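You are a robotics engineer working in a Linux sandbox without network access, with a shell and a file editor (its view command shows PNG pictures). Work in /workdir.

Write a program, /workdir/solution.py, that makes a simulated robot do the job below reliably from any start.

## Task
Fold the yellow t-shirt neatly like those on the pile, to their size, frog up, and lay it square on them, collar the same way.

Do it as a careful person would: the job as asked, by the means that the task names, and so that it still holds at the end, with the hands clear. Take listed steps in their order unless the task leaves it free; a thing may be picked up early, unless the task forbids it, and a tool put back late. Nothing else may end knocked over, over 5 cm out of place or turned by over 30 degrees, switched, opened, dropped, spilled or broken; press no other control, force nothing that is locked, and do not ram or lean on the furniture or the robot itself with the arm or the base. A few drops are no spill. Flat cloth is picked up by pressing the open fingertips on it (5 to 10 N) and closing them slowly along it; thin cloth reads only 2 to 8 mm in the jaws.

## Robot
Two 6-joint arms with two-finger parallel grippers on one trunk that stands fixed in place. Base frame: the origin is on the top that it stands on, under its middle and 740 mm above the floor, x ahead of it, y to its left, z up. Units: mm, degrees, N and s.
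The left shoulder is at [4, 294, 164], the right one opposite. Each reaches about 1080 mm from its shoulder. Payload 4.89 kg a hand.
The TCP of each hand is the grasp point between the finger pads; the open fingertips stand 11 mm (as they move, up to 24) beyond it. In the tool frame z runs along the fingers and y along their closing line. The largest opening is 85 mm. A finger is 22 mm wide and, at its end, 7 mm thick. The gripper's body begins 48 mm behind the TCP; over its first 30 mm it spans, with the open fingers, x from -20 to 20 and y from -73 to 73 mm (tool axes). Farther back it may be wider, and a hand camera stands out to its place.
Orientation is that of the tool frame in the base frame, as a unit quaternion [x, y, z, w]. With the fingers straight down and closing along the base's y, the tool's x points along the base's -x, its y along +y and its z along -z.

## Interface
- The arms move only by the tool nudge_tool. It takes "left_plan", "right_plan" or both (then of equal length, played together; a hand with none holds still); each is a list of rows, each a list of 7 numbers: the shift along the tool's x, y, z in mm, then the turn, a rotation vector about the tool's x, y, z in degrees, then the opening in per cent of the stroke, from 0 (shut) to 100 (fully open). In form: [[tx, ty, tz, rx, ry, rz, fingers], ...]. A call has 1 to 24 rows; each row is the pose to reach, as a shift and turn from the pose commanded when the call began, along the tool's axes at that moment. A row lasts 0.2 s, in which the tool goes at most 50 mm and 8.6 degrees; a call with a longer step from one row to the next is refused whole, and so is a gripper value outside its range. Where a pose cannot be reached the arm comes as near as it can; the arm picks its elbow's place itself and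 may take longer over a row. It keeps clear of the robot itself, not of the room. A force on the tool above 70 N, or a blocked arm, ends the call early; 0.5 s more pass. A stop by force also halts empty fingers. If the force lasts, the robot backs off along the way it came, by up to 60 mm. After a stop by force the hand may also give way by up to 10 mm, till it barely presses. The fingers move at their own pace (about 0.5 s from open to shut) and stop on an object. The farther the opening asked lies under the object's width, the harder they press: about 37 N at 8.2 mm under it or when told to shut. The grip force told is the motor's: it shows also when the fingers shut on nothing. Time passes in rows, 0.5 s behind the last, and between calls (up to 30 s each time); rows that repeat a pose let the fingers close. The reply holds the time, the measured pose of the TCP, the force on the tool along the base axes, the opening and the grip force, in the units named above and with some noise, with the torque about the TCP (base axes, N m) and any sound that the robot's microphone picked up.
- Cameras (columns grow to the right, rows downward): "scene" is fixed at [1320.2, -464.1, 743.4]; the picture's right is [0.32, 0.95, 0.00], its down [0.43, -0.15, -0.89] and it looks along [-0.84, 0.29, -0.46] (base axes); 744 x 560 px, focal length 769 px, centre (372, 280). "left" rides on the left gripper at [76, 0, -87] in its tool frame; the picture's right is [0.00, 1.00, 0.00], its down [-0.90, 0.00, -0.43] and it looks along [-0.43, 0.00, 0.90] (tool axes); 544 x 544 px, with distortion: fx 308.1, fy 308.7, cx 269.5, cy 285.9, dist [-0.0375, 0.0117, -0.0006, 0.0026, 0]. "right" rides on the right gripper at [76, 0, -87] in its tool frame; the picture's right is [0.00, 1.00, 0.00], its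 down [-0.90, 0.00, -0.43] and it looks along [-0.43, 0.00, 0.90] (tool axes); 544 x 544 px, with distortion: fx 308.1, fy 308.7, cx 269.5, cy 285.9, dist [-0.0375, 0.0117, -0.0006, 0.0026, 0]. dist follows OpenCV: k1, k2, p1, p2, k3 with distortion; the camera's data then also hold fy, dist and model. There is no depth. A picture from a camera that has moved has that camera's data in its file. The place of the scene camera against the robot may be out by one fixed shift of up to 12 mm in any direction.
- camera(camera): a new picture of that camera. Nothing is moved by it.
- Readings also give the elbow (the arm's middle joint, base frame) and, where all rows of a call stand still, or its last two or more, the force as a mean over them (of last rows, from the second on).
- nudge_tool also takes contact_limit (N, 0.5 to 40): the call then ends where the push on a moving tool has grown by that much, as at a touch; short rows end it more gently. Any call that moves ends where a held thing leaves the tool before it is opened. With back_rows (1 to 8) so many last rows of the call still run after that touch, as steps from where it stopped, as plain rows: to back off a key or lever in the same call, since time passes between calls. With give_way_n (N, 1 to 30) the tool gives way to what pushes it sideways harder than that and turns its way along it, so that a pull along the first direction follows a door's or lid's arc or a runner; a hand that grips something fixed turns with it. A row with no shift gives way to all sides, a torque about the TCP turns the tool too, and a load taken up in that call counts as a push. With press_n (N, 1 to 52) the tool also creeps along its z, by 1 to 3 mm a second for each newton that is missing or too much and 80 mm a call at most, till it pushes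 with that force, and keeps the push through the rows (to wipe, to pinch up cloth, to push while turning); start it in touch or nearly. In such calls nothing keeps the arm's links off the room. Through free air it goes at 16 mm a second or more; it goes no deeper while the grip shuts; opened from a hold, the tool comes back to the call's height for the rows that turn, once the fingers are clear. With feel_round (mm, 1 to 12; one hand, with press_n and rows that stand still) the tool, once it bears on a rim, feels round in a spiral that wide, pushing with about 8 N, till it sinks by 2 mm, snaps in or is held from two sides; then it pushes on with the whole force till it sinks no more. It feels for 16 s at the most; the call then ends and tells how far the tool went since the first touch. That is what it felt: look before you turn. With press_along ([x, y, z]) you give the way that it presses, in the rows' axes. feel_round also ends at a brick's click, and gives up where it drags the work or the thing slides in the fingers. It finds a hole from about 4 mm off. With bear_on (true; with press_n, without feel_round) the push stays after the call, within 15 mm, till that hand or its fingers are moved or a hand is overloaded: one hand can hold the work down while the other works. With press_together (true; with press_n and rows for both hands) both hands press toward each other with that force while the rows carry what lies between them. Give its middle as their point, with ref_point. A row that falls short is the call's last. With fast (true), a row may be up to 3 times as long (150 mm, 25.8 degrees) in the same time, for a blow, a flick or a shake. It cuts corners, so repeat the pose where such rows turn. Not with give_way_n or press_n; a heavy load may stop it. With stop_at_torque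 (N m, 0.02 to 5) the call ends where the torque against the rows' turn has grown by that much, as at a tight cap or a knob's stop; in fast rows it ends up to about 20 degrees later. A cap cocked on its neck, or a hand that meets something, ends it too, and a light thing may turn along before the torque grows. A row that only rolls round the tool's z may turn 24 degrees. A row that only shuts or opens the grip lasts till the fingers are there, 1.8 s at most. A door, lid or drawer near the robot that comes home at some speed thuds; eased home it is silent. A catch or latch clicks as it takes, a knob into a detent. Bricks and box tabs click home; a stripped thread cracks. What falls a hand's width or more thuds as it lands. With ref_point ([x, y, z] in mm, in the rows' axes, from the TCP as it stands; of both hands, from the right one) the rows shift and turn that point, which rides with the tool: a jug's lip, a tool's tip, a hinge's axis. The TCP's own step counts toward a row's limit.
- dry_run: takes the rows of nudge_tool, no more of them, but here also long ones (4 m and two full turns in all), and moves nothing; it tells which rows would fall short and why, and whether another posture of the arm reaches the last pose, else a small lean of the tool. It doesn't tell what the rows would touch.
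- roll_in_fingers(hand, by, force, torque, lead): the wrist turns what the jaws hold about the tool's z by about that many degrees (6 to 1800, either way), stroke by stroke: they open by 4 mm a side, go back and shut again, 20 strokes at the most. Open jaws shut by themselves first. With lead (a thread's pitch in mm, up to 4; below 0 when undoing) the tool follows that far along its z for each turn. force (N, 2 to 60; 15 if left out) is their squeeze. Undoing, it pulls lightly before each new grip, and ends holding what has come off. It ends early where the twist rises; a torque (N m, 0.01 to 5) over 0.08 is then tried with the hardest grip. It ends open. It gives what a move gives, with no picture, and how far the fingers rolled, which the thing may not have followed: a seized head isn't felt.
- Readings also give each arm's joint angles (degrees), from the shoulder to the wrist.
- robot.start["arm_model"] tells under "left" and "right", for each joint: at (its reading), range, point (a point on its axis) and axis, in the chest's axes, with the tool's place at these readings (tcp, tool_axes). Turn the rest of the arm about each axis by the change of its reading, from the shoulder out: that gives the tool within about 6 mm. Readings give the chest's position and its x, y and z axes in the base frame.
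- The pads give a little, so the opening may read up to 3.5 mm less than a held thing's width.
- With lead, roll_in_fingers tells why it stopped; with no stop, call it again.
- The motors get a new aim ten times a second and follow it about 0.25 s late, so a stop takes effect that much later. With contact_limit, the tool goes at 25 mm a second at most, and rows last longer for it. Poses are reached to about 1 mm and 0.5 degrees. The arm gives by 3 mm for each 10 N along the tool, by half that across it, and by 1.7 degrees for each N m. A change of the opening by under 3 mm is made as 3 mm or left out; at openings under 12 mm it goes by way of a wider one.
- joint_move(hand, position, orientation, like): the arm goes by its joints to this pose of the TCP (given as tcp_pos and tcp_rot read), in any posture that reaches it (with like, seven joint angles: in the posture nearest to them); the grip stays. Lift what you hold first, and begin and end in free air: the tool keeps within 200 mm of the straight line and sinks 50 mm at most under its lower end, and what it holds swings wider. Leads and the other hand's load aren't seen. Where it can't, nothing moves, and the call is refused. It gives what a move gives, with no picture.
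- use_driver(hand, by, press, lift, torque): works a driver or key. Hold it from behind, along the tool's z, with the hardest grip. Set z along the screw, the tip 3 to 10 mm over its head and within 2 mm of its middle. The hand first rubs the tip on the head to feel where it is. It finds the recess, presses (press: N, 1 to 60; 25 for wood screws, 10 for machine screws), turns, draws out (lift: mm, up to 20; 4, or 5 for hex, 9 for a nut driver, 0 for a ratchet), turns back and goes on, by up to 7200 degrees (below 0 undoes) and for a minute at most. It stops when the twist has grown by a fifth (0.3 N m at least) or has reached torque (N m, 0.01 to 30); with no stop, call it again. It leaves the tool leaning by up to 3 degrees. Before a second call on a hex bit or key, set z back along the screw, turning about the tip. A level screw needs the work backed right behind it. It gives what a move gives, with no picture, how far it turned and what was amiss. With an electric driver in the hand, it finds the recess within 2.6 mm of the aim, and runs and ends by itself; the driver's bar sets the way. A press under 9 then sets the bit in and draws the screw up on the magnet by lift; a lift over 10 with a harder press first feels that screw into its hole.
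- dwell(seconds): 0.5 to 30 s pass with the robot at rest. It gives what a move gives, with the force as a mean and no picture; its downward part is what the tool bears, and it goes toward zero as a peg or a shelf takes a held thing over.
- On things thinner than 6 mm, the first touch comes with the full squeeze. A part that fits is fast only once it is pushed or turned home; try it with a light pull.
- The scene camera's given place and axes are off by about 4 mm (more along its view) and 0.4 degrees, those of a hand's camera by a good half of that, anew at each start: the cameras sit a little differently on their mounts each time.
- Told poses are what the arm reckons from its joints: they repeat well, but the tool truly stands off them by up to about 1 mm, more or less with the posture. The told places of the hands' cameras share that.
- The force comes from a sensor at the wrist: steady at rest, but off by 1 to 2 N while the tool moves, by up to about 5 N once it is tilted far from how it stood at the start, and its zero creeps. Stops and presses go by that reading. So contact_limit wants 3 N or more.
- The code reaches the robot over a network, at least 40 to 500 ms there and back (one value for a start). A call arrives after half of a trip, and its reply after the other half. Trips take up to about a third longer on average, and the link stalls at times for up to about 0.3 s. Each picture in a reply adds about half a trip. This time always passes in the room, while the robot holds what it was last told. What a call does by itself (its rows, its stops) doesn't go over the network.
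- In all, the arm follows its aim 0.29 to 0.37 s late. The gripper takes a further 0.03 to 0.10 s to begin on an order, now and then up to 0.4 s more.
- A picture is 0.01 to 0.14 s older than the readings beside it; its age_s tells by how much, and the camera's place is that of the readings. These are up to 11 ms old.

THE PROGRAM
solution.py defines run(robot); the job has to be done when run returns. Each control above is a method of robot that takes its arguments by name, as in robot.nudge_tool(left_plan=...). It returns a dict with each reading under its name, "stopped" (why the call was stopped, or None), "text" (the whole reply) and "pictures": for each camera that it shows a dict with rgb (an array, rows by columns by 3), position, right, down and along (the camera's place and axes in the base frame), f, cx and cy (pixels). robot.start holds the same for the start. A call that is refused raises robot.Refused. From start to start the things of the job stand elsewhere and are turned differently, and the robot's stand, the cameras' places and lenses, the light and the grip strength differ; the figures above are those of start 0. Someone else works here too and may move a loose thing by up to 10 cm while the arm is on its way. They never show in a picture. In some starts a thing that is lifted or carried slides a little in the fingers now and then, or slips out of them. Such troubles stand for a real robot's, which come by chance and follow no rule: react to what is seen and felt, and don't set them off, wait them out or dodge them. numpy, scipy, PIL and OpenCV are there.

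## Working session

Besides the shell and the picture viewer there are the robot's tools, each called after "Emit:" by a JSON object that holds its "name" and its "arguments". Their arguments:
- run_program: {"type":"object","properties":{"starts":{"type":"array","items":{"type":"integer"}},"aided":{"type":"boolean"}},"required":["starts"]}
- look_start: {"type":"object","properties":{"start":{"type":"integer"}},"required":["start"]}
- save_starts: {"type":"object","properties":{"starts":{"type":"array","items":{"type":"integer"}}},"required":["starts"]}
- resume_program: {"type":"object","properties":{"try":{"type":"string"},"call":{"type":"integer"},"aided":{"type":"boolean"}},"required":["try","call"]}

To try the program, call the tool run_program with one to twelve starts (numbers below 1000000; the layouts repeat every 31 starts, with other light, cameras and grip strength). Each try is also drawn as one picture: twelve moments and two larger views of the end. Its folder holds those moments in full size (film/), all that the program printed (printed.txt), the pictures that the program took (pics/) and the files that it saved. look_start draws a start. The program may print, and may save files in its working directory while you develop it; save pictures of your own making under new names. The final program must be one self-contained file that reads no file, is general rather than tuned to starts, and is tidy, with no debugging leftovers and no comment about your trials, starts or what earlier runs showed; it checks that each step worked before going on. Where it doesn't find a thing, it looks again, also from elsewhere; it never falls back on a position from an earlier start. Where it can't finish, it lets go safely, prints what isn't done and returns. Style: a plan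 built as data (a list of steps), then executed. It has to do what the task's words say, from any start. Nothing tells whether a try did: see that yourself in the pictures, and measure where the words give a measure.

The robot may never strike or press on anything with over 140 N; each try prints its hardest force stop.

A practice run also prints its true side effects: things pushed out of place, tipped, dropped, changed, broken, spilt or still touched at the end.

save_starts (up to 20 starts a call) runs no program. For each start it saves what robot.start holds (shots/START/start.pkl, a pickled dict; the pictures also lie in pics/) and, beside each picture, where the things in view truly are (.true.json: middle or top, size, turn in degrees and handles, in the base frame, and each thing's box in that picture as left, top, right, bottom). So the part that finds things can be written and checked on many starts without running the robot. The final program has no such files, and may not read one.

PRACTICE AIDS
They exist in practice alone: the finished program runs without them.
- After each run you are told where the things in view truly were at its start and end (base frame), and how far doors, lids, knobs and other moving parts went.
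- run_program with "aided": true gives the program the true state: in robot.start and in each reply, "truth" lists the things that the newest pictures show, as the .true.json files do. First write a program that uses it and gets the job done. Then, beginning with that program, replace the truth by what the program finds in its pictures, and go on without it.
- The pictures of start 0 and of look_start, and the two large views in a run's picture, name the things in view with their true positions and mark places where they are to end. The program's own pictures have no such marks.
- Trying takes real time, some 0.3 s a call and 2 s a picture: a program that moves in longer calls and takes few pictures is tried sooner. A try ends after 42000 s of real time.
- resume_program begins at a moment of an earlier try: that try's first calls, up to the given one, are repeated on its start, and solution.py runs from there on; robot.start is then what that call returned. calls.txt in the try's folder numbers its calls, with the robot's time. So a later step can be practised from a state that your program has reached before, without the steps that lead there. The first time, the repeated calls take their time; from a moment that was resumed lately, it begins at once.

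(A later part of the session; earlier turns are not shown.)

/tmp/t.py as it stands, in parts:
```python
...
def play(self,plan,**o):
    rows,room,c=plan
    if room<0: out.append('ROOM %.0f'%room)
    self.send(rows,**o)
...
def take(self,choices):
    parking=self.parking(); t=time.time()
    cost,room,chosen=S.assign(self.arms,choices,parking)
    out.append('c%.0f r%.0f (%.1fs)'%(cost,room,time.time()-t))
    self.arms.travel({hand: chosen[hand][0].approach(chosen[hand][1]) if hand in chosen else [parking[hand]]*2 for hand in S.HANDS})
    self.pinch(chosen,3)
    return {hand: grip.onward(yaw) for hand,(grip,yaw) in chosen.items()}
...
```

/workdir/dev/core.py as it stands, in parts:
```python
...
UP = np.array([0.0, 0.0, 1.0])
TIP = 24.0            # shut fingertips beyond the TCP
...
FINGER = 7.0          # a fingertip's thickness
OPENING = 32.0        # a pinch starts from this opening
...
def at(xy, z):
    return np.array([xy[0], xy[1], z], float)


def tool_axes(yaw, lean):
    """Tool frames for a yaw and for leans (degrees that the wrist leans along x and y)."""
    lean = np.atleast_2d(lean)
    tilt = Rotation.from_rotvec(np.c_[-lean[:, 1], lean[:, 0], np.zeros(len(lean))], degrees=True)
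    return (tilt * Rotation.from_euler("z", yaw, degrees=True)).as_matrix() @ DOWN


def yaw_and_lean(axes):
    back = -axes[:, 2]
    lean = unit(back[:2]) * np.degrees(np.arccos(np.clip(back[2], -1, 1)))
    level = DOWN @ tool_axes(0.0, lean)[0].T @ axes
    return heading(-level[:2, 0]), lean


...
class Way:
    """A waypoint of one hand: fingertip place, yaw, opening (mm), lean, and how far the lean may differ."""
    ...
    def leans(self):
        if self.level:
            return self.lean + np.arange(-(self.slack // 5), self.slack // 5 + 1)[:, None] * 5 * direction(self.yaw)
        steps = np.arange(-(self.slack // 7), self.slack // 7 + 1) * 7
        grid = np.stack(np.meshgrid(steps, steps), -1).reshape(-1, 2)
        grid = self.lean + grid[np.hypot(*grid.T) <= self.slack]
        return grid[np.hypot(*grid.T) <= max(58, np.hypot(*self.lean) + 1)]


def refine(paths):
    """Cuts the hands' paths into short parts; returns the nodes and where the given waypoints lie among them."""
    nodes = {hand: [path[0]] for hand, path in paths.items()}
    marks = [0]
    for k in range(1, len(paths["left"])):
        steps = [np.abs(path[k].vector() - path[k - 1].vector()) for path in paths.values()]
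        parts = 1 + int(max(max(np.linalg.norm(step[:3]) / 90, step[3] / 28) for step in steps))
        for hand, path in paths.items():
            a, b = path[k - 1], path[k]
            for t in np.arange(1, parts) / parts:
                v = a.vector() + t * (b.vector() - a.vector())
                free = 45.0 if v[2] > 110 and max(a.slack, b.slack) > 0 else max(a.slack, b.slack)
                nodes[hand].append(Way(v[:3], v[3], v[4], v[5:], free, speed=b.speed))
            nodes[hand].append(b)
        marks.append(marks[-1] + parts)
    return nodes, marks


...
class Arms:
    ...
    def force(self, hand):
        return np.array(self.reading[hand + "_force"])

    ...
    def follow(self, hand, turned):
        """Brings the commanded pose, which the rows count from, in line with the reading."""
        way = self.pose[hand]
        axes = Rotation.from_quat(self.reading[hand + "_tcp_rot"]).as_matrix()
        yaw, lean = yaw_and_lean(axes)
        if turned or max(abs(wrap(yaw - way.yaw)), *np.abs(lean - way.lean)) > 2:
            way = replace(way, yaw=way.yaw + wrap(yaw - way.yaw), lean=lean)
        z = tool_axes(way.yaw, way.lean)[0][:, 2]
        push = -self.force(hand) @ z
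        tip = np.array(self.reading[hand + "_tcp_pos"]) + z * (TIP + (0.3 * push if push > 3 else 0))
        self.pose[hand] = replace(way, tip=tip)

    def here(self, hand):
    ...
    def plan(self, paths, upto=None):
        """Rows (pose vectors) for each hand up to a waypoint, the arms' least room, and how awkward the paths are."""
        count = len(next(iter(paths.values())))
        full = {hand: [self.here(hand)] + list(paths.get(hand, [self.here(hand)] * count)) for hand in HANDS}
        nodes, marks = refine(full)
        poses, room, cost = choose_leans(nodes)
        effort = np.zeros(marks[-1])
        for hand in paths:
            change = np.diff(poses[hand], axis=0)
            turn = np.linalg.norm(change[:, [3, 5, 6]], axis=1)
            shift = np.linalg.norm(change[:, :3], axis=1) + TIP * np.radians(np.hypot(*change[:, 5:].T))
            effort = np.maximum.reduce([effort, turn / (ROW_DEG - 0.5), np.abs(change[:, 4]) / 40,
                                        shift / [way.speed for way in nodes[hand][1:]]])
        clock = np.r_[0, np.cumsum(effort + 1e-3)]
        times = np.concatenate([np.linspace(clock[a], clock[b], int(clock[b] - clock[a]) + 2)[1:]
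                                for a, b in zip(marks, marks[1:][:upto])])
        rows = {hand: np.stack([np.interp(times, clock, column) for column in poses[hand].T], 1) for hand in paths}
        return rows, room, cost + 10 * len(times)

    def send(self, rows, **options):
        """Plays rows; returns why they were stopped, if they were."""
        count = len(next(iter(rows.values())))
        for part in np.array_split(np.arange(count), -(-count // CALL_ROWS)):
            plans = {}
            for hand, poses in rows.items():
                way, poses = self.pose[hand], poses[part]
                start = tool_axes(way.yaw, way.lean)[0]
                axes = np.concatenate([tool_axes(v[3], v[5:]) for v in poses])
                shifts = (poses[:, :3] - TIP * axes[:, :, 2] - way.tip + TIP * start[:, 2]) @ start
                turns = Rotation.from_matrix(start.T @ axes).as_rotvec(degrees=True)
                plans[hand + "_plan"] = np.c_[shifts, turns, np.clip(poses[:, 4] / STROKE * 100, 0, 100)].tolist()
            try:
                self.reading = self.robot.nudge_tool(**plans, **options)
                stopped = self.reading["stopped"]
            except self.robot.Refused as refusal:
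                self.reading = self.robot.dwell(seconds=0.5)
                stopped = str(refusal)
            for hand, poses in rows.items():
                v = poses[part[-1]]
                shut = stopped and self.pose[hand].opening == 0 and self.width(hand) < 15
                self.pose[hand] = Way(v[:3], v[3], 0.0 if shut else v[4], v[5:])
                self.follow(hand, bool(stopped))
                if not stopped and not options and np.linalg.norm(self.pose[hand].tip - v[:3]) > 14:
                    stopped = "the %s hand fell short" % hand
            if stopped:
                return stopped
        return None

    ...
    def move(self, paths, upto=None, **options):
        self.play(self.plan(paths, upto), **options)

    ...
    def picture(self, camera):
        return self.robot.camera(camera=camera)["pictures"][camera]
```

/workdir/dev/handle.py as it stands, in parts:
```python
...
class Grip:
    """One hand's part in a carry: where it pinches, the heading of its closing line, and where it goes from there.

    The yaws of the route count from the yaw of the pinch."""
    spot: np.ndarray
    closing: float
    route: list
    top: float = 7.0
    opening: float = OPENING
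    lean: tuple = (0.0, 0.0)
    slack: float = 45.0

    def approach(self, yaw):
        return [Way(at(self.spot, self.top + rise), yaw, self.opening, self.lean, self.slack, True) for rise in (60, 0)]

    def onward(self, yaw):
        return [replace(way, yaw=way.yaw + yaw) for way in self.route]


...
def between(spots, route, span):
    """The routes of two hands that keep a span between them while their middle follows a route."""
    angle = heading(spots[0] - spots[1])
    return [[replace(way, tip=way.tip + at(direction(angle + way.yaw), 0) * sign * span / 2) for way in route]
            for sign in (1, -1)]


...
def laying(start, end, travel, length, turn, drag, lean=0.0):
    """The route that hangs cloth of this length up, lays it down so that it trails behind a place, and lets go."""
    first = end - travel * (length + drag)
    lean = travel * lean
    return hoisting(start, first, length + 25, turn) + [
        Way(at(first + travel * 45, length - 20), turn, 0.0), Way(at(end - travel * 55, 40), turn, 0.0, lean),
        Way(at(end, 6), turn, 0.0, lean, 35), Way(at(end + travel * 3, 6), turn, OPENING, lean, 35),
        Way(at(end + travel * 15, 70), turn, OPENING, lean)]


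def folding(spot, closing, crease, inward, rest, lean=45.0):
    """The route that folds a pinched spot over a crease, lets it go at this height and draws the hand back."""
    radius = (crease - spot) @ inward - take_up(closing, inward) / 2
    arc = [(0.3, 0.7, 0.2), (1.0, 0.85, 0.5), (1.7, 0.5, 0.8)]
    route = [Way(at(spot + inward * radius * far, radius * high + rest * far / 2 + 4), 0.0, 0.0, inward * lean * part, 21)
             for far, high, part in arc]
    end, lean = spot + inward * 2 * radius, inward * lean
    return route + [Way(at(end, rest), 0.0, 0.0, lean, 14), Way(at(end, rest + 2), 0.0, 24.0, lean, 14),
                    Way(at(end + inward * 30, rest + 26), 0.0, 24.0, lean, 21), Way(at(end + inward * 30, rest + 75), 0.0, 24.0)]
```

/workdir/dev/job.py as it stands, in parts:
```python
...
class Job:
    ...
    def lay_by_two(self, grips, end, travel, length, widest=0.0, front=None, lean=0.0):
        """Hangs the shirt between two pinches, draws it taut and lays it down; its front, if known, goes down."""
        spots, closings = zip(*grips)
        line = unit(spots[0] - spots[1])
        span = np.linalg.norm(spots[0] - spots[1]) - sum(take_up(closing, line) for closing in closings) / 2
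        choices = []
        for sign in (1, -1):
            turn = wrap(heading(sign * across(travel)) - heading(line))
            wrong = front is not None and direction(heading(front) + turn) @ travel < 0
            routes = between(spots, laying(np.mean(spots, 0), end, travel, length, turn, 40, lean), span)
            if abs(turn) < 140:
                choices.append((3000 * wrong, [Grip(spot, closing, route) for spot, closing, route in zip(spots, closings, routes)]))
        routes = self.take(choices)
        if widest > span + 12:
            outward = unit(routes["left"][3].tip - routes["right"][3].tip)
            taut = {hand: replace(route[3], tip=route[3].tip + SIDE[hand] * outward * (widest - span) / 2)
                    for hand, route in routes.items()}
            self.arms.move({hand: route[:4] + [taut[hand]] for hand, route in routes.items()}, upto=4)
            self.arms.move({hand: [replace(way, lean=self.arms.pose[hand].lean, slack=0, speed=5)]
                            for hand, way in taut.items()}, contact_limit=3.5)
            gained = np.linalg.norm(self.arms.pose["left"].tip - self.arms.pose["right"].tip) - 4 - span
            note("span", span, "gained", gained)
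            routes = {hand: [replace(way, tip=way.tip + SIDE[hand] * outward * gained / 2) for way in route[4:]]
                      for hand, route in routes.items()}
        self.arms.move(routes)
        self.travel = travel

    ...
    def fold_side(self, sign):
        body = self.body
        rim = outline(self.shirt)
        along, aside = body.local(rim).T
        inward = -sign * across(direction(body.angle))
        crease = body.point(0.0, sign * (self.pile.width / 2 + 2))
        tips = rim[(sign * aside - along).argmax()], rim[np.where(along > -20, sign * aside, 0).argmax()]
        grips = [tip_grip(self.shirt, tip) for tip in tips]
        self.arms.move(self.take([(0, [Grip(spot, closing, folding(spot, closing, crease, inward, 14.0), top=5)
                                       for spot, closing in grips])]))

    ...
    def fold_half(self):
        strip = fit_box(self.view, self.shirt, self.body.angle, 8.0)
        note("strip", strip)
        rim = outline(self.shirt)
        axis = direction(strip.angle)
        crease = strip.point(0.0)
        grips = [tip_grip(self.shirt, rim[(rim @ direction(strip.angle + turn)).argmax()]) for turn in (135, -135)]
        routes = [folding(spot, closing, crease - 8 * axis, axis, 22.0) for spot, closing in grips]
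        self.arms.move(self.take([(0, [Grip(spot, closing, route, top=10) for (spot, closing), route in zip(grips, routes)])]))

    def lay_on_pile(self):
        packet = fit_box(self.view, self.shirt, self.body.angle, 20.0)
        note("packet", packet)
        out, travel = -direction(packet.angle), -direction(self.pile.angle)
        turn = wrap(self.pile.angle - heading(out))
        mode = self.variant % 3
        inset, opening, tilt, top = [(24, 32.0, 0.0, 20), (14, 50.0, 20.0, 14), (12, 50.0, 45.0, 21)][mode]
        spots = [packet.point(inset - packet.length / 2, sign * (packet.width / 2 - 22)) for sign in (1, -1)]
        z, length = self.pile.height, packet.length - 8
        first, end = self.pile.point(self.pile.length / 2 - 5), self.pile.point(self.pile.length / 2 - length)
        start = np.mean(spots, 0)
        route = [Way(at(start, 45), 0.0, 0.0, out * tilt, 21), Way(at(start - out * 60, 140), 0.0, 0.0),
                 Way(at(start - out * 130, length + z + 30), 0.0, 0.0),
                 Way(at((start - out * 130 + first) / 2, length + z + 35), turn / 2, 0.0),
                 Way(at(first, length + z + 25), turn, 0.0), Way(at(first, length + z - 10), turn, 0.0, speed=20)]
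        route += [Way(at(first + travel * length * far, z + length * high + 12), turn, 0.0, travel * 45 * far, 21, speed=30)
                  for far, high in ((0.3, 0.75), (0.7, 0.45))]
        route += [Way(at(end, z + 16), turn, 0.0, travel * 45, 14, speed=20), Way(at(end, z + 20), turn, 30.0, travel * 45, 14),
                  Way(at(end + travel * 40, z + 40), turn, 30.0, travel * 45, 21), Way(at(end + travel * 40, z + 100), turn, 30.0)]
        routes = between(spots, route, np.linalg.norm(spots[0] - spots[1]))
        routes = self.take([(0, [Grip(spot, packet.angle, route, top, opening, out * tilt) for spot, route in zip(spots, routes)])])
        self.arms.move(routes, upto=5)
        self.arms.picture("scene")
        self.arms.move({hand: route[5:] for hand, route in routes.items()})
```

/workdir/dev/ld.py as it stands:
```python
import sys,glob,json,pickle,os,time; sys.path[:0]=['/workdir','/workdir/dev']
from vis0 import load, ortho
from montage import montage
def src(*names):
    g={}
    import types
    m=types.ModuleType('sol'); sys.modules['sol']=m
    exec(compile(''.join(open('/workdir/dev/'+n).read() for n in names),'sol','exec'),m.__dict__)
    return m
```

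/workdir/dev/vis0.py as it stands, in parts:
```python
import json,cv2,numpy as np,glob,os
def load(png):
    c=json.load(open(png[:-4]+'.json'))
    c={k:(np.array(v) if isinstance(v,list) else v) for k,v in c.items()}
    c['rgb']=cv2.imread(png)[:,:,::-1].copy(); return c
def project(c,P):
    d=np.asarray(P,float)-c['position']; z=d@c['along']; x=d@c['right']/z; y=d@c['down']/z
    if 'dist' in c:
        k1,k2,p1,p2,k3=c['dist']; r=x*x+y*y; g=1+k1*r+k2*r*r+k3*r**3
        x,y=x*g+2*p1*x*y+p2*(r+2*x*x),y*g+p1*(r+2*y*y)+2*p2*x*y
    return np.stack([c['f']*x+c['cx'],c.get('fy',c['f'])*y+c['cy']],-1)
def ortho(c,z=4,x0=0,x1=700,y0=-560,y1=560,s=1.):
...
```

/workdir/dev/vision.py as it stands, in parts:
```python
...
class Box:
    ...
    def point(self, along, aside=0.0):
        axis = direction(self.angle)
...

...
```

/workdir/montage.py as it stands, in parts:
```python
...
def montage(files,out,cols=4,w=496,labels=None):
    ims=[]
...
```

```bash
cd /workdir && python3 - <<'E'
p='dev/core.py'; s=open(p).read()
s=s.replace('''def yaw_and_lean(axes):''','''def tcp_offset(axes, opening):
    """From the place between the fingertips, at the height of their lowest corner, to the TCP."""
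    dip = 11 * np.abs(axes[..., 2, 0]) + (opening / 2 + FINGER) * np.abs(axes[..., 2, 1])
    return np.multiply.outer(dip, UP) - TIP * axes[..., 2]


def yaw_and_lean(axes):''')
s=s.replace('''        z = tool_axes(way.yaw, way.lean)[0][:, 2]
        push = -self.force(hand) @ z
        tip = np.array(self.reading[hand + "_tcp_pos"]) + z * (TIP + (0.3 * push if push > 3 else 0))
        self.pose[hand] = replace(way, tip=tip)
''','''        axes = tool_axes(way.yaw, way.lean)[0]
        push = -self.force(hand) @ axes[:, 2]
        tcp = np.array(self.reading[hand + "_tcp_pos"]) + axes[:, 2] * (0.3 * push if push > 3 else 0)
        self.pose[hand] = replace(way, tip=tcp - tcp_offset(axes, way.opening))
''')
s=s.replace("(poses[:, :3] - TIP * axes[:, :, 2] - way.tip + TIP * start[:, 2]) @ start","(poses[:, :3] + tcp_offset(axes, poses[:, 4]) - way.tip - tcp_offset(start, way.opening)) @ start")
s=s.replace("+ TIP * np.radians(np.hypot(*change[:, 5:].T))","+ 0.8 * np.hypot(*change[:, 5:].T)")
s=s.replace("    slack: float = 45.0\n","    slack: float = 60.0\n").replace("free = 45.0 if v[2]","free = 60.0 if v[2]")
s=s.replace('''        steps = np.arange(-(self.slack // 7), self.slack // 7 + 1) * 7
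''','''        steps = np.arange(-(self.slack // 9), self.slack // 9 + 1) * 9
''')
s=s.replace("<= max(58, np.hypot","<= max(55, np.hypot")
open(p,'w').write(s)
p='dev/handle.py'; s=open(p).read()
s=s.replace('''Way(at(end, 6), turn, 0.0, lean, 35), Way(at(end + travel * 3, 6), turn, OPENING, lean, 35),''','''Way(at(end, 5), turn, 0.0, lean), Way(at(end + travel * 3, 5), turn, OPENING, lean),''')
s=s.replace("rest * far / 2 + 4), 0.0, 0.0, inward * lean * part, 21)","rest * far / 2 + 4), 0.0, 0.0, inward * lean * part)")
s=s.replace('''0.0, 0.0, lean, 14), Way(at(end, rest + 2), 0.0, 24.0, lean, 14),''','''0.0, 0.0, lean), Way(at(end, rest), 0.0, 24.0, lean),''').replace("rest + 26), 0.0, 24.0, lean, 21)","rest + 26), 0.0, 24.0, lean)")
open(p,'w').write(s)
p='dev/job.py'; s=open(p).read()
s=s.replace("inward, 14.0), top=5","inward, 7.0), top=5").replace("axis, 22.0)","axis, 15.0)")
s=s[:s.index("        mode = self.variant % 3\n        inset, opening")]+'''        mode = self.variant % 4
        inset, opening, tilt, top, asides = [(24, 32.0, 0.0, 20, (1, -1)), (14, 50.0, 20.0, 4, (1, -1)), (14, 50.0, 20.0, 4, (0,)), (10, 50.0, 45.0, 3, (0,))][mode]
        spots = [packet.point(inset - packet.length / 2, sign * (packet.width / 2 - 22)) for sign in asides]
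        z, length = self.pile.height, packet.length - 8
        first, end = self.pile.point(self.pile.length / 2 - 5), self.pile.point(self.pile.length / 2 - length)
        start = np.mean(spots, 0)
        route = [Way(at(start, 45), 0.0, 0.0, out * tilt), Way(at(start - out * 60, 140), 0.0, 0.0),
                 Way(at(start - out * 130, length + z + 30), 0.0, 0.0),
                 Way(at((start - out * 130 + first) / 2, length + z + 35), turn / 2, 0.0),
                 Way(at(first, length + z + 25), turn, 0.0), Way(at(first, length + z - 10), turn, 0.0, speed=20)]
        route += [Way(at(first + travel * length * far, z + length * high + 6), turn, 0.0, travel * 45 * far, speed=30)
                  for far, high in ((0.3, 0.75), (0.7, 0.45))]
        route += [Way(at(end, z + 6), turn, 0.0, travel * 45, speed=20), Way(at(end, z + 4), turn, 30.0, travel * 45),
                  Way(at(end + travel * 35, z + 20), turn, 30.0, travel * 45), Way(at(end + travel * 35, z + 90), turn, 30.0)]
        routes = between(spots, route, np.linalg.norm(spots[0] - spots[1])) if len(spots) > 1 else [route]
        routes = self.take([(0, [Grip(spot, packet.angle, route, top, opening, out * tilt) for spot, route in zip(spots, routes)])])
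        self.arms.move(routes, upto=5)
        self.arms.picture("scene")
        self.arms.move({hand: route[5:] for hand, route in routes.items()})
'''
open(p,'w').write(s)
E
sed -i "s/    if room<0: out.append('ROOM %.0f'%room)/    if room<0: out.append('ROOM %.0f %s %s'%(room,o,{h:r[-1,:3] for h,r in rows.items()}))/" /tmp/t.py
(python3 /tmp/t.py 0 1 3 5 6 10 > /tmp/o1 2>&1 & python3 /tmp/t.py 15 18 21 22 26 27 > /tmp/o2 2>&1; wait); cat /tmp/o1 /tmp/o2
```

```text
0 [307 285 214] 645 t=131 | one [410. -90.] -95 c78 r11 (0.5s) | ends [430. -30.] 0.0 c285 r8 (1.1s) | hem [390. -60.] 90 c370 r8 (2.7s) | sh [400. -20.] 0.0 c864 r6 (2.6s) | sides c302 r29 (0.5s) |  c306 r13 (0.6s) | half c264 r14 (0.5s) | pile c1283 r9 (1.0s) | 
1 [ 163 -189    1] 700 t=137 | one [400.   0.] 90 c94 r10 (0.5s) | ends [460.   0.] 5.0 c242 r11 (0.9s) | hem [430.  20.] -90 c122 r18 (2.5s) | sh [410.  50.] 175.0 c259 r10 (2.1s) | sides c324 r34 (0.5s) |  c317 r36 (0.5s) | half c455 r12 (0.5s) | pile c6044 r-17 (0.9s) ROOM -17 {} {'right': array([ 264., -257.,  273.]), 'left': array([ 262., -118.,  273.])} ROOM -17 {} {'right': array([  28., -261.,  132.]), 'left': array([  26., -122.,  132.])} | 
3 [342. 301. 160.] 645 t=128 | one [ 400. -100.] -90.0 c84 r15 (0.4s) | ends [430.  -0.] 0.0 c298 r11 (1.0s) | hem [390. -40.] 90.0 c137 r8 (2.4s) | sh [410. -30.] 0.0 c633 r8 (2.1s) | sides c303 r31 (0.5s) |  c308 r15 (0.5s) | half c265 r14 (0.5s) | pile c261 r12 (0.4s) | 
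5 [372. 277. 175.] 600 t=128 | one [ 400. -120.] -95.0 c95 r12 (0.5s) | ends [420. -50.] 0.0 c252 r10 (1.0s) ROOM -2 {'contact_limit': 3.5} {'right': array([ 210., -265.,  360.]), 'left': array([210., 165., 360.])} | hem [ 370. -110.] 105.0 c321 r9 (2.4s) | sh [370. -90.] -5.0 c923 r7 (2.0s) | sides c325 r29 (0.4s) |  c386 r12 (0.4s) | half c349 r8 (0.5s) | pile c718 r14 (1.1s) | 
6 [284 313 202] 645 t=128 | one [410. -60.] -90 c71 r20 (0.5s) | ends [430.   0.] 0.0 c294 r11 (1.2s) | hem [390. -10.] 90 c366 r7 (2.8s) | sh [400.   0.] 0.0 c1123 r10 (2.5s) | sides c303 r20 (0.5s) |  c303 r20 (0.6s) | half c264 r14 (0.6s) | pile c318 r9 (0.5s) | 
10 [424. 325. 199.] 645 t=127 | one [380. -70.] -90.0 c81 r29 (0.5s) | ends [430.  -0.] 0.0 c298 r10 (1.1s) | hem [380. -30.] 90.0 c362 r9 (2.7s) | sh [400. -30.] 0.0 c1039 r9 (2.4s) | sides c302 r29 (0.6s) |  c317 r14 (0.6s) | half c293 r14 (0.6s) | pile c326 r8 (0.4s) | 
15 [ 285. -206.   27.] 700 t=132 | one [460.  20.] 100.0 c86 r34 (0.7s) | ends [450.  80.] 0.0 c178 r13 (1.2s) ROOM -3 {'contact_limit': 3.5} {'right': array([ 240., -135.,  360.]), 'left': array([240., 295., 360.])} | hem [420. 120.] -85.0 c184 r11 (2.8s) | sh [370. 130.] 170.0 c497 r9 (2.3s) | sides c314 r22 (0.5s) |  c319 r15 (0.5s) | half c812 r8 (0.5s) | pile c843 r1 (0.3s) | 
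18 [415. 320. 193.] 645 t=130 | one [390. -80.] -85.0 c99 r36 (0.4s) | ends [430.  -0.] 0.0 c310 r9 (1.0s) | hem [390. -40.] 90.0 c332 r10 (2.4s) | sh [410. -30.] 0.0 c858 r7 (2.2s) | sides c303 r31 (0.5s) |  c308 r15 (0.5s) | half c265 r14 (0.5s) | pile c263 r12 (0.4s) | 
21 [ 286 -324  -31] 700 t=134 | one [410.  50.] 90 c93 r22 (0.5s) | ends [430.   0.] 0.0 c294 r11 (1.0s) | hem [400.   0.] -90 c143 r11 (2.4s) | sh [410.  40.] 180.0 c184 r10 (2.1s) | sides c310 r28 (0.5s) |  c311 r32 (0.5s) | half c403 r14 (0.5s) | pile c2400 r-2 (1.0s) ROOM -2 {} {'right': array([ 336., -435.,  273.]), 'left': array([ 407., -316.,  273.])} ROOM -2 {} {'right': array([ 134., -313.,  132.]), 'left': array([ 205., -195.,  132.])} | 
22 [ 323 -313  -31] 700 t=132 | one [420.  70.] 95 c87 r18 (0.5s) | ends [430.   0.] 0.0 c299 r9 (0.9s) | hem [400.  30.] -90 c293 r10 (2.4s) | sh [420.  70.] 180.0 c256 r11 (2.2s) | sides c311 r21 (0.5s) |  c313 r35 (0.5s) | half c438 r12 (0.5s) | pile c501 r10 (0.5s) | 
26 [330. 169. 203.] 550 t=134 | one [ 430. -210.] -95.0 c126 r9 (0.6s) | ends [ 370. -130.] 0.0 c313 r10 (1.2s) ROOM -18 {'contact_limit': 3.5} {'right': array([ 160., -345.,  360.]), 'left': array([160.,  85., 360.])} | hem [ 330. -180.] 105.0 c421 r11 (2.8s) | sh [ 320. -130.] -10.0 c659 r8 (2.7s) | sides c419 r10 (0.6s) |  c890 r8 (0.6s) ROOM -11 {} {'left': array([ 367., -358.,    5.]), 'right': array([ 105., -230.,    5.])} | half c1042 r-9 (0.6s) ROOM -9 {} {'left': array([142., -24.,  10.]), 'right': array([ 118., -168.,   10.])} | pile c268 r11 (0.5s) | 
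27 [417. 209. 167.] 700 t=130 | one [ 380. -190.] -90.0 c115 r16 (0.6s) | ends [460. -80.] -5.0 c215 r9 (1.1s) | hem [ 400. -140.] 90.0 c227 r10 (2.7s) | sh [ 410. -100.] -10.0 c618 r9 (2.3s) | sides c309 r14 (0.5s) |  c351 r11 (0.5s) | half c327 r9 (0.6s) | pile c306 r12 (0.4s) | 
```

```bash
cd /workdir && sed -i 's/lean=self.arms.pose\[hand\].lean, slack=0, speed=5/lean=self.arms.pose[hand].lean, slack=9, speed=5/' dev/job.py && ./mk.sh core.py vision.py handle.py job.py keys.py devwrap.py r2.py && python3 -m pyflakes solution.py 2>&1 | head; python3 -c "import ast;ast.parse(open('solution.py').read())"
```

```text
python3.13: No module named pyflakes
```

Emit:
{"name": "run_program", "arguments": {"starts": [0,1,3,5,6,10,15,18,21,22,26,27], "aided": true}}

```text
start 0: the program ran to its end; ended at 248 s after 84 calls; force stops 0; side effects: none; picture: runs/008_start0/film.png
truly, at the start (base frame, mm): yellow t-shirt middle [414.0, -74.0, 26.0], its own corners (two of the hem, then the upper outer ends) [[395.0, -73.0, 1.0], [445.0, -117.0, 1.0], [477.0, -145.0, 5.0], [329.0, -24.0, 1.0]], the middle of its top edge [450.0, -183.0, 1.0], 24% lying open; empty portion cup middle [534.0, -584.0, 15.0], turned 90.0 degrees; empty portion cup middle [590.0, -610.0, 15.0], turned 90.0 degrees; empty portion cup middle [450.0, -616.0, 15.0], turned 90.0 degrees; empty baking case middle [580.0, -720.0, 15.0], turned 90.0 degrees; empty baking case middle [488.0, -706.0, 15.0], turned 90.0 degrees; sprinkle dish middle [320.0, -620.0, 23.0], turned 90.0 degrees
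truly, at the end (base frame, mm): yellow t-shirt middle [306.0, 283.0, 59.0], its own corners (two of the hem, then the upper outer ends) [[364.0, 199.0, 2.0], [276.0, 296.0, 43.0], [207.0, 290.0, 43.0], [294.0, 178.0, 44.0]], the middle of its top edge [209.0, 215.0, 41.0], 31% lying open; folded yellow t-shirt middle [299.0, 287.0, 31.0], turned 125.0 degrees; folded yellow t-shirt middle [297.0, 298.0, 10.0], turned 122.0 degrees
['one', 'ends', 'deepest', 'hem', 'shoulders', 'hem', 'shoulders']

start 1: the program ran to its end; ended at 193 s after 62 calls; force stops 0; side effects: none; picture: runs/008_start1/film.png
truly, at the start (base frame, mm): yellow t-shirt middle [229.0, 79.0, 26.0], its own corners (two of the hem, then the upper outer ends) [[245.0, 68.0, 1.0], [228.0, 133.0, 1.0], [217.0, 174.0, 5.0], [272.0, -10.0, 1.0]], the middle of its top edge [261.0, 190.0, 1.0], 24% lying open; lid middle [590.0, 645.0, 66.0], turned -90.0 degrees; sprinkle dish middle [280.0, 620.0, 23.0], turned -90.0 degrees; take-home box middle [590.0, 645.0, 34.0], turned -90.0 degrees; side plate middle [370.0, 760.0, 10.0], turned -90.0 degrees
truly, at the end (base frame, mm): yellow t-shirt middle [507.0, 23.0, 9.0], its own corners (two of the hem, then the upper outer ends) [[410.0, 81.0, 13.0], [588.0, 217.0, 7.0], [311.0, 112.0, 1.0], [623.0, -205.0, 6.0]], the middle of its top edge [436.0, -114.0, 2.0], 59% lying open; folded yellow t-shirt middle [158.0, -186.0, 31.0], turned -87.0 degrees
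not flat ['one', 'ends', 'hem', None, 'one', 'ends', 'deepest']

start 3: the program ran to its end; ended at 270 s after 88 calls; force stops 0; side effects: none; picture: runs/008_start3/film.png
truly, at the start (base frame, mm): yellow t-shirt middle [345.0, -120.0, 26.0], its own corners (two of the hem, then the upper outer ends) [[327.0, -114.0, 1.0], [363.0, -171.0, 1.0], [387.0, -206.0, 5.0], [276.0, -49.0, 1.0]], the middle of its top edge [350.0, -235.0, 1.0], 24% lying open; folded yellow t-shirt middle [342.0, 301.0, 31.0], turned 70.0 degrees; empty portion cup middle [534.0, -584.0, 15.0], turned 90.0 degrees; folded yellow t-shirt middle [348.0, 306.0, 10.0], turned 68.0 degrees
truly, at the end (base frame, mm): yellow t-shirt middle [356.0, 278.0, 53.0], its own corners (two of the hem, then the upper outer ends) [[456.0, 246.0, 45.0], [490.0, 264.0, 40.0], [293.0, 403.0, 49.0], [288.0, 210.0, 38.0]], the middle of its top edge [370.0, 243.0, 53.0], 36% lying open; folded yellow t-shirt middle [342.0, 301.0, 31.0], turned 70.0 degrees; folded yellow t-shirt middle [348.0, 306.0, 10.0], turned 68.0 degrees
['one', 'ends', 'hem', 'shoulders', 'hem', 'shoulders']

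start 5: the program ran to its end; ended at 275 s after 84 calls; force stops 0; side effects: none; picture: runs/008_start5/film.png
truly, at the start (base frame, mm): yellow t-shirt middle [263.0, -110.0, 26.0], its own corners (two of the hem, then the upper outer ends) [[245.0, -107.0, 1.0], [291.0, -156.0, 1.0], [320.0, -186.0, 5.0], [182.0, -53.0, 1.0]], the middle of its top edge [289.0, -222.0, 1.0], 24% lying open; empty portion cup middle [484.0, -584.0, 15.0], turned 90.0 degrees; empty portion cup middle [540.0, -610.0, 15.0], turned 90.0 degrees; folded yellow t-shirt middle [372.0, 277.0, 31.0], turned 85.0 degrees; folded yellow t-shirt middle [374.0, 290.0, 10.0], turned 82.0 degrees; empty portion cup middle [400.0, -616.0, 15.0], turned 90.0 degrees; empty baking case middle [530.0, -720.0, 15.0], turned 90.0 degrees
truly, at the end (base frame, mm): yellow t-shirt middle [363.0, 284.0, 64.0], its own corners (two of the hem, then the upper outer ends) [[309.0, 207.0, 49.0], [312.0, 322.0, 46.0], [331.0, 333.0, 68.0], [247.0, 284.0, 21.0]], the middle of its top edge [272.0, 304.0, 45.0], 23% lying open; folded yellow t-shirt middle [372.0, 277.0, 31.0], turned 85.0 degrees; folded yellow t-shirt middle [374.0, 290.0, 10.0], turned 82.0 degrees
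['one', 'ends', 'deepest', 'hem', 'shoulders', 'hem', 'shoulders']

start 6: the program ran to its end; ended at 163 s after 60 calls; force stops 0; side effects: none; picture: runs/008_start6/film.png
truly, at the start (base frame, mm): yellow t-shirt middle [366.0, -32.0, 26.0], its own corners (two of the hem, then the upper outer ends) [[348.0, -29.0, 1.0], [391.0, -80.0, 1.0], [418.0, -112.0, 5.0], [289.0, 29.0, 1.0]], the middle of its top edge [386.0, -146.0, 1.0], 24% lying open; empty portion cup middle [534.0, -584.0, 15.0], turned 90.0 degrees; empty portion cup middle [590.0, -610.0, 15.0], turned 90.0 degrees; empty portion cup middle [450.0, -616.0, 15.0], turned 90.0 degrees; empty baking case middle [488.0, -706.0, 15.0], turned 90.0 degrees; sprinkle dish middle [320.0, -620.0, 23.0], turned 90.0 degrees; empty baking case middle [580.0, -720.0, 15.0], turned 90.0 degrees; empty baking case middle [396.0, -732.0, 15.0], turned 90.0 degrees
truly, at the end (base frame, mm): yellow t-shirt middle [391.0, -32.0, 6.0], its own corners (two of the hem, then the upper outer ends) [[513.0, -246.0, 25.0], [237.0, -228.0, 12.0], [258.0, 123.0, 15.0], [506.0, -2.0, 1.0]], the middle of its top edge [413.0, 168.0, 2.0], 79% lying open; folded yellow t-shirt middle [280.0, 315.0, 31.0], turned 112.0 degrees; folded yellow t-shirt middle [277.0, 323.0, 10.0], turned 110.0 degrees
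not flat ['one', 'ends', 'deepest', 'one', 'ends', 'hem', 'hem']

start 10: the program ran to its end; ended at 170 s after 59 calls; force stops 0; side effects: none; picture: runs/008_start10/film.png
truly, at the start (base frame, mm): yellow t-shirt middle [388.0, -61.0, 26.0], its own corners (two of the hem, then the upper outer ends) [[369.0, -57.0, 1.0], [411.0, -109.0, 1.0], [437.0, -142.0, 5.0], [313.0, 3.0, 1.0]], the middle of its top edge [403.0, -175.0, 1.0], 24% lying open; empty portion cup middle [534.0, -584.0, 15.0], turned 90.0 degrees; empty portion cup middle [590.0, -610.0, 15.0], turned 90.0 degrees; empty portion cup middle [450.0, -616.0, 15.0], turned 90.0 degrees; folded yellow t-shirt middle [424.0, 325.0, 31.0], turned 109.0 degrees; folded yellow t-shirt middle [422.0, 330.0, 10.0], turned 107.0 degrees; empty baking case middle [488.0, -706.0, 15.0], turned 90.0 degrees; sprinkle dish middle [320.0, -620.0, 23.0], turned 90.0 degrees; empty baking case middle [580.0, -720.0, 15.0], turned 90.0 degrees
truly, at the end (base frame, mm): yellow t-shirt middle [388.0, -22.0, 5.0], its own corners (two of the hem, then the upper outer ends) [[232.0, -241.0, 8.0], [525.0, -253.0, 2.0], [539.0, 33.0, 1.0], [226.0, 115.0, 24.0]], the middle of its top edge [396.0, 174.0, 2.0], 86% lying open; folded yellow t-shirt middle [424.0, 325.0, 31.0], turned 109.0 degrees; folded yellow t-shirt middle [422.0, 330.0, 10.0], turned 107.0 degrees
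not flat ['one', 'ends', 'deepest', 'one', 'ends', 'deepest', 'hem']

start 15: the program ran to its end; ended at 173 s after 61 calls; force stops 0; side effects: none; picture: runs/008_start15/film.png
truly, at the start (base frame, mm): yellow t-shirt middle [246.0, 119.0, 26.0], its own corners (two of the hem, then the upper outer ends) [[264.0, 113.0, 1.0], [228.0, 170.0, 1.0], [205.0, 205.0, 5.0], [313.0, 47.0, 1.0]], the middle of its top edge [243.0, 234.0, 1.0], 24% lying open; lid middle [590.0, 645.0, 66.0], turned -90.0 degrees; take-home box middle [590.0, 645.0, 34.0], turned -90.0 degrees; sprinkle dish middle [280.0, 620.0, 23.0], turned -90.0 degrees; side plate middle [370.0, 760.0, 10.0], turned -90.0 degrees; teaspoon middle [566.0, 793.0, 7.0], turned -4.0 degrees; folded yellow t-shirt middle [285.0, -206.0, 31.0], turned -63.0 degrees
truly, at the end (base frame, mm): yellow t-shirt middle [435.0, 151.0, 9.0], its own corners (two of the hem, then the upper outer ends) [[282.0, 281.0, 17.0], [522.0, 319.0, 21.0], [493.0, 96.0, 1.0], [289.0, -14.0, 15.0]], the middle of its top edge [500.0, -32.0, 2.0], 66% lying open; folded yellow t-shirt middle [285.0, -206.0, 31.0], turned -63.0 degrees; folded yellow t-shirt middle [287.0, -218.0, 10.0], turned -65.0 degrees
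not flat ['one', 'ends', 'deepest', 'hem', 'shoulders', 'ends', 'hem']

start 18: the program ran to its end; ended at 27 s after 11 calls; force stops 0; side effects: none; picture: runs/008_start18/film.png
truly, at the start (base frame, mm): yellow t-shirt middle [405.0, -146.0, 26.0], its own corners (two of the hem, then the upper outer ends) [[389.0, -136.0, 1.0], [408.0, -200.0, 1.0], [421.0, -240.0, 5.0], [359.0, -59.0, 1.0]], the middle of its top edge [377.0, -258.0, 1.0], 24% lying open; empty portion cup middle [534.0, -584.0, 15.0], turned 90.0 degrees; empty portion cup middle [590.0, -610.0, 15.0], turned 90.0 degrees; empty portion cup middle [450.0, -616.0, 15.0], turned 90.0 degrees; empty baking case middle [580.0, -720.0, 15.0], turned 90.0 degrees; empty baking case middle [488.0, -706.0, 15.0], turned 90.0 degrees; folded yellow t-shirt middle [415.0, 320.0, 31.0], turned 103.0 degrees; folded yellow t-shirt middle [413.0, 322.0, 10.0], turned 101.0 degrees; sprinkle dish middle [320.0, -620.0, 23.0], turned 90.0 degrees; empty baking case middle [396.0, -732.0, 15.0], turned 90.0 degrees
truly, at the end (base frame, mm): yellow t-shirt middle [400.0, -116.0, 13.0], its own corners (two of the hem, then the upper outer ends) [[388.0, -44.0, 40.0], [473.0, 73.0, 3.0], [363.0, 43.0, 2.0], [418.0, -270.0, 10.0]], the middle of its top edge [331.0, -122.0, 33.0], 42% lying open
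END Setback('the left hand fell short')

start 21: the program ran to its end; ended at 183 s after 60 calls; force stops 0; side effects: none; picture: runs/008_start21/film.png
truly, at the start (base frame, mm): yellow t-shirt middle [293.0, 128.0, 26.0], its own corners (two of the hem, then the upper outer ends) [[310.0, 120.0, 1.0], [283.0, 181.0, 1.0], [265.0, 219.0, 5.0], [351.0, 47.0, 1.0]], the middle of its top edge [306.0, 243.0, 1.0], 24% lying open; lid middle [590.0, 645.0, 66.0], turned -90.0 degrees; take-home box middle [590.0, 645.0, 34.0], turned -90.0 degrees; sprinkle dish middle [280.0, 620.0, 23.0], turned -90.0 degrees; side plate middle [370.0, 760.0, 10.0], turned -90.0 degrees; teaspoon middle [566.0, 793.0, 7.0], turned -4.0 degrees
truly, at the end (base frame, mm): yellow t-shirt middle [403.0, -28.0, 5.0], its own corners (two of the hem, then the upper outer ends) [[259.0, 197.0, 3.0], [541.0, 196.0, 2.0], [570.0, -92.0, 1.0], [192.0, -121.0, 2.0]], the middle of its top edge [402.0, -221.0, 2.0], 90% lying open; folded yellow t-shirt middle [294.0, -326.0, 31.0], turned -122.0 degrees; folded yellow t-shirt middle [287.0, -328.0, 10.0], turned -125.0 degrees
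not flat ['one', None, 'one', 'ends', 'hem', 'shoulders', 'hem']

start 22: the program ran to its end; ended at 230 s after 93 calls; force stops 0; side effects: none; picture: runs/008_start22/film.png
truly, at the start (base frame, mm): yellow t-shirt middle [245.0, 144.0, 26.0], its own corners (two of the hem, then the upper outer ends) [[264.0, 139.0, 1.0], [223.0, 192.0, 1.0], [197.0, 226.0, 5.0], [320.0, 79.0, 1.0]], the middle of its top edge [231.0, 258.0, 1.0], 24% lying open; lid middle [590.0, 645.0, 66.0], turned -90.0 degrees
truly, at the end (base frame, mm): yellow t-shirt middle [352.0, 69.0, 17.0], its own corners (two of the hem, then the upper outer ends) [[247.0, 135.0, 19.0], [245.0, 35.0, 6.0], [368.0, 9.0, 16.0], [376.0, 135.0, 5.0]], the middle of its top edge [240.0, 72.0, 2.0], 25% lying open; folded yellow t-shirt middle [327.0, -313.0, 31.0], turned -122.0 degrees; folded yellow t-shirt middle [319.0, -315.0, 10.0], turned -125.0 degrees
['one', 'ends', 'hem', 'shoulders', 'hem', 'shoulders']

start 26: the program ran to its end; ended at 176 s after 68 calls; force stops 0; side effects: none; picture: runs/008_start26/film.png
truly, at the start (base frame, mm): yellow t-shirt middle [288.0, -64.0, 26.0], its own corners (two of the hem, then the upper outer ends) [[269.0, -61.0, 1.0], [314.0, -110.0, 1.0], [343.0, -141.0, 5.0], [208.0, -5.0, 1.0]], the middle of its top edge [312.0, -176.0, 1.0], 24% lying open; folded yellow t-shirt middle [330.0, 169.0, 31.0], turned 113.0 degrees; folded yellow t-shirt middle [328.0, 178.0, 10.0], turned 111.0 degrees; empty portion cup middle [434.0, -584.0, 15.0], turned 90.0 degrees; empty portion cup middle [490.0, -610.0, 15.0], turned 90.0 degrees; empty portion cup middle [350.0, -616.0,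 15.0], turned 90.0 degrees
truly, at the end (base frame, mm): yellow t-shirt middle [284.0, -293.0, 9.0], its own corners (two of the hem, then the upper outer ends) [[252.0, -406.0, 39.0], [526.0, -318.0, 12.0], [260.0, -403.0, 30.0], [79.0, -206.0, 11.0]], the middle of its top edge [159.0, -216.0, 12.0], 45% lying open; folded yellow t-shirt middle [330.0, 169.0, 31.0], turned 113.0 degrees; folded yellow t-shirt middle [328.0, 178.0, 10.0], turned 111.0 degrees
not flat ['one', 'ends', 'hem', 'hem', 'shoulders', 'ends', 'hem']

start 27: the program ran to its end; ended at 185 s after 57 calls; force stops 0; side effects: none; picture: runs/008_start27/film.png
truly, at the start (base frame, mm): yellow t-shirt middle [417.0, -71.0, 26.0], its own corners (two of the hem, then the upper outer ends) [[401.0, -59.0, 1.0], [418.0, -124.0, 1.0], [429.0, -165.0, 5.0], [374.0, 19.0, 1.0]], the middle of its top edge [385.0, -181.0, 1.0], 24% lying open; folded yellow t-shirt middle [417.0, 209.0, 31.0], turned 77.0 degrees; folded yellow t-shirt middle [421.0, 219.0, 10.0], turned 74.0 degrees; empty portion cup middle [584.0, -584.0, 15.0], turned 90.0 degrees; empty portion cup middle [640.0, -610.0, 15.0], turned 90.0 degrees; empty portion cup middle [500.0, -616.0, 15.0], turned 90.0 degrees; sprinkle dish middle [370.0, -620.0, 23.0], turned 90.0 degrees; empty baking case middle [538.0, -706.0, 15.0], turned 90.0 degrees; empty baking case middle [630.0, -720.0, 15.0], turned 90.0 degrees
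truly, at the end (base frame, mm): yellow t-shirt middle [414.0, -144.0, 7.0], its own corners (two of the hem, then the upper outer ends) [[537.0, -310.0, 2.0], [275.0, -348.0, 2.0], [281.0, -26.0, 1.0], [498.0, -27.0, 20.0]], the middle of its top edge [444.0, 40.0, 2.0], 80% lying open; folded yellow t-shirt middle [417.0, 209.0, 31.0], turned 77.0 degrees; folded yellow t-shirt middle [421.0, 219.0, 10.0], turned 74.0 degrees
not flat ['one', 'ends', 'hem', None, 'shoulders', 'hem', None]
```

```bash
cd /workdir && cat > dev/seq.py <<'E'
# seq.py cols runs... : ortho views of the shirt camera at every look, with the move that followed
import sys,re; sys.path.insert(0,'/workdir/dev')
from ld import *
import numpy as np, cv2
def looks(d):
    out=[]
    for g in sorted(glob.glob(d+'/pics/*.png')):
        if 'scene' in g or '/000_' in g: continue
        c=json.load(open(g[:-4]+'.json'))
        if c['position'][2]>580: out.append(g)
    return out
def marks(d):
    m={}; n=0
    for l in open(d+'/log.txt'):
        r=re.match(r'#(\d+) pic',l)
        if r: n=int(r[1]); m[n]=dict(t='',g=[])
        elif l.startswith(('MOVE','STEP')): m[n]['t']+=' '+l[5:].strip()
        elif l.startswith('setback') and n: m[n]['t']+=' !'
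        elif l.startswith('take'): m[n]['g']+=[(float(a),float(b),float(c)) for a,b,c in re.findall(r'array\(\[ *(-?[\d.]+) *, *(-?[\d.]+) *\]\), (-?\d+)',l)]
    return [m[k] for k in sorted(m)]
def allpics(d): return [g for g in sorted(glob.glob(d+'/pics/*.png')) if '/000_' not in g]
if __name__=='__main__':
    cols=int(sys.argv[1]); ims=[];lab=[]
    for d in sys.argv[2:]:
        d,*r=d.split(':'); L=looks(d); M=dict(zip(allpics(d),marks(d)))
        if r: L=L[int(r[0]):int(r[1]) if len(r)>1 else None]
        for g in L:
            c=load(g); y0=-460 if c['position'][1]<0 else -300
            im=ortho(c,x0=70,x1=690,y0=y0,y1=y0+760,s=2)[:,:,::-1].copy(); k=M.get(g,dict(t='',g=[]))
            for x,y,yaw in k['g']:
                h=19.5*np.array([-np.sin(np.radians(yaw)),np.cos(np.radians(yaw))]); P=lambda q:(int((q[1]-y0)/2),int((q[0]-70)/2))
                cv2.line(im,P([x,y]-h),P([x,y]+h),(255,0,0),2)
            ims.append(im); lab.append(d.split('start')[1]+'/'+os.path.basename(g)[:3]+k['t'])
        while len(ims)%cols: ims.append(np.zeros_like(ims[0])); lab.append('')
    montage(ims,'/workdir/view/a.png',cols,min(380,1960//cols),lab)
E
python3 dev/seq.py 7 runs/008_start{0,3,5}:1; cp view/a.png view/b.png;  python3 dev/seq.py 7 runs/008_start{1,6,10,15,21,26,27}:1:8; grep -h -B3 "setback\|END" runs/008_*/log.txt | cut -c1-150
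```

```text
#35 t=104.4 (+3.9) real=184 rows=18  
      left tip [262.3 155.2  38.7] yaw 28 lean [-34.9   0. ] F [-0.7, 1.3, -0.1] w 1.6 gf 44.0
      right tip [249.2 -15.3  30.2] yaw 147 lean [-34.9  -0.2] F [1.7, 1.0, -0.2] w 2.0 gf 44.2
setback the left hand fell short
--
#11 t=26.5 (+2.2) real=27 rows=15  
      left tip [ 440.  -117.6  165.4] yaw -61 lean [3.3 0. ] F [-1.0, -0.1, 1.5] w 50.0 gf 0.1
      right tip [ 476.3 -169.7  477.7] yaw -0 lean [11.9  0.2] F [-0.4, -0.5, -1.5] w 85.2 gf 0.1
END Setback('the left hand fell short')
--
#18 t=48.8 (+2.2) real=164 rows=16  stopped in row 7 (right hand): the held thing left the tool; the commanded pose is now the measured one
      left tip [384.6 213.  194.9] yaw -71 lean [ 0.1 -0.3] F [0.0, 0.2, -0.1] w 5.2 gf 28.6
      right tip [ 385.2 -213.6  195. ] yaw 81 lean [0.5 0.1] F [-0.4, 0.1, 0.0] w 0.0 gf 0.1
setback stopped in row 7 (right hand): the held thing left the tool; the commanded pose is now the measured one
--
#88 t=224.8 (+2.3) real=146 rows=5 {'press_n': 7.0} 
      left tip [425.3 151.1   1.4] yaw -93 lean [20.3 -1.3] F [-4.2, 0.8, 12.3] w 0.0 gf 24.0
      right tip [416.6  -3.5   6. ] yaw 86 lean [20.  -6.7] F [-4.4, -1.8, 18.0] w 8.0 gf 30.2
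setback a pinch came up empty
--
#33 t=101.8 (+3.8) real=206 rows=5 {'press_n': 7.0} 
      left tip [493.3  14.2   2.6] yaw -154 lean [-0.2 -0.2] F [0.8, -0.2, 6.6] w 2.8 gf 42.1
      right tip [294.1   4.9   2.7] yaw -24 lean [-4.8  2.1] F [1.3, -0.4, 7.2] w 0.0 gf 41.8
setback a pinch came up empty
--
#53 t=177.2 (+6.2) real=21 rows=13  
      left tip [491.   39.7   6. ] yaw 81 lean [ 0.1 -0.2] F [0.1, 0.3, 0.5] w 31.6 gf 0.0
      right tip [ 278.8 -351.7   26.7] yaw 76 lean [-0.3 -0. ] F [-0.3, -0.1, -0.7] w 31.9 gf 0.0
setback the right hand fell short
--
#58 t=189.3 (+2.0) real=73 rows=4 {'press_n': 7.0} 
      left tip [ 405.7 -201.4    1.9] yaw -73 lean [-0.2  0.1] F [-1.4, -0.6, 6.9] w 2.3 gf 42.9
      right tip [ 236.5 -211.    11.3] yaw 56 lean [-3.4 -5.1] F [0.4, 0.2, 0.1] w 0.0 gf 33.8
setback a pinch came up empty
--
#69 t=223.9 (+5.3) real=31 rows=14  
      left tip [183.3 -38.4   8.3] yaw -33 lean [-0.4 -0.1] F [-0.2, -0.3, 0.3] w 32.4 gf 0.0
      right tip [ 240.3 -177.7   24.5] yaw 70 lean [ -4.6 -11.9] F [0.2, 0.3, -0.1] w 32.4 gf 0.0
setback the right hand fell short
--
#74 t=235.7 (+6.4) real=46 rows=14  
      left tip [185.  -38.9   8.1] yaw -33 lean [-0.4 -0.1] F [-0.3, -0.4, 0.3] w 31.6 gf 0.0
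      right tip [ 234.  -187.6   29.5] yaw 68 lean [ -4.4 -10.3] F [0.2, 0.4, -0.1] w 32.4 gf 0.0
setback the right hand fell short
```

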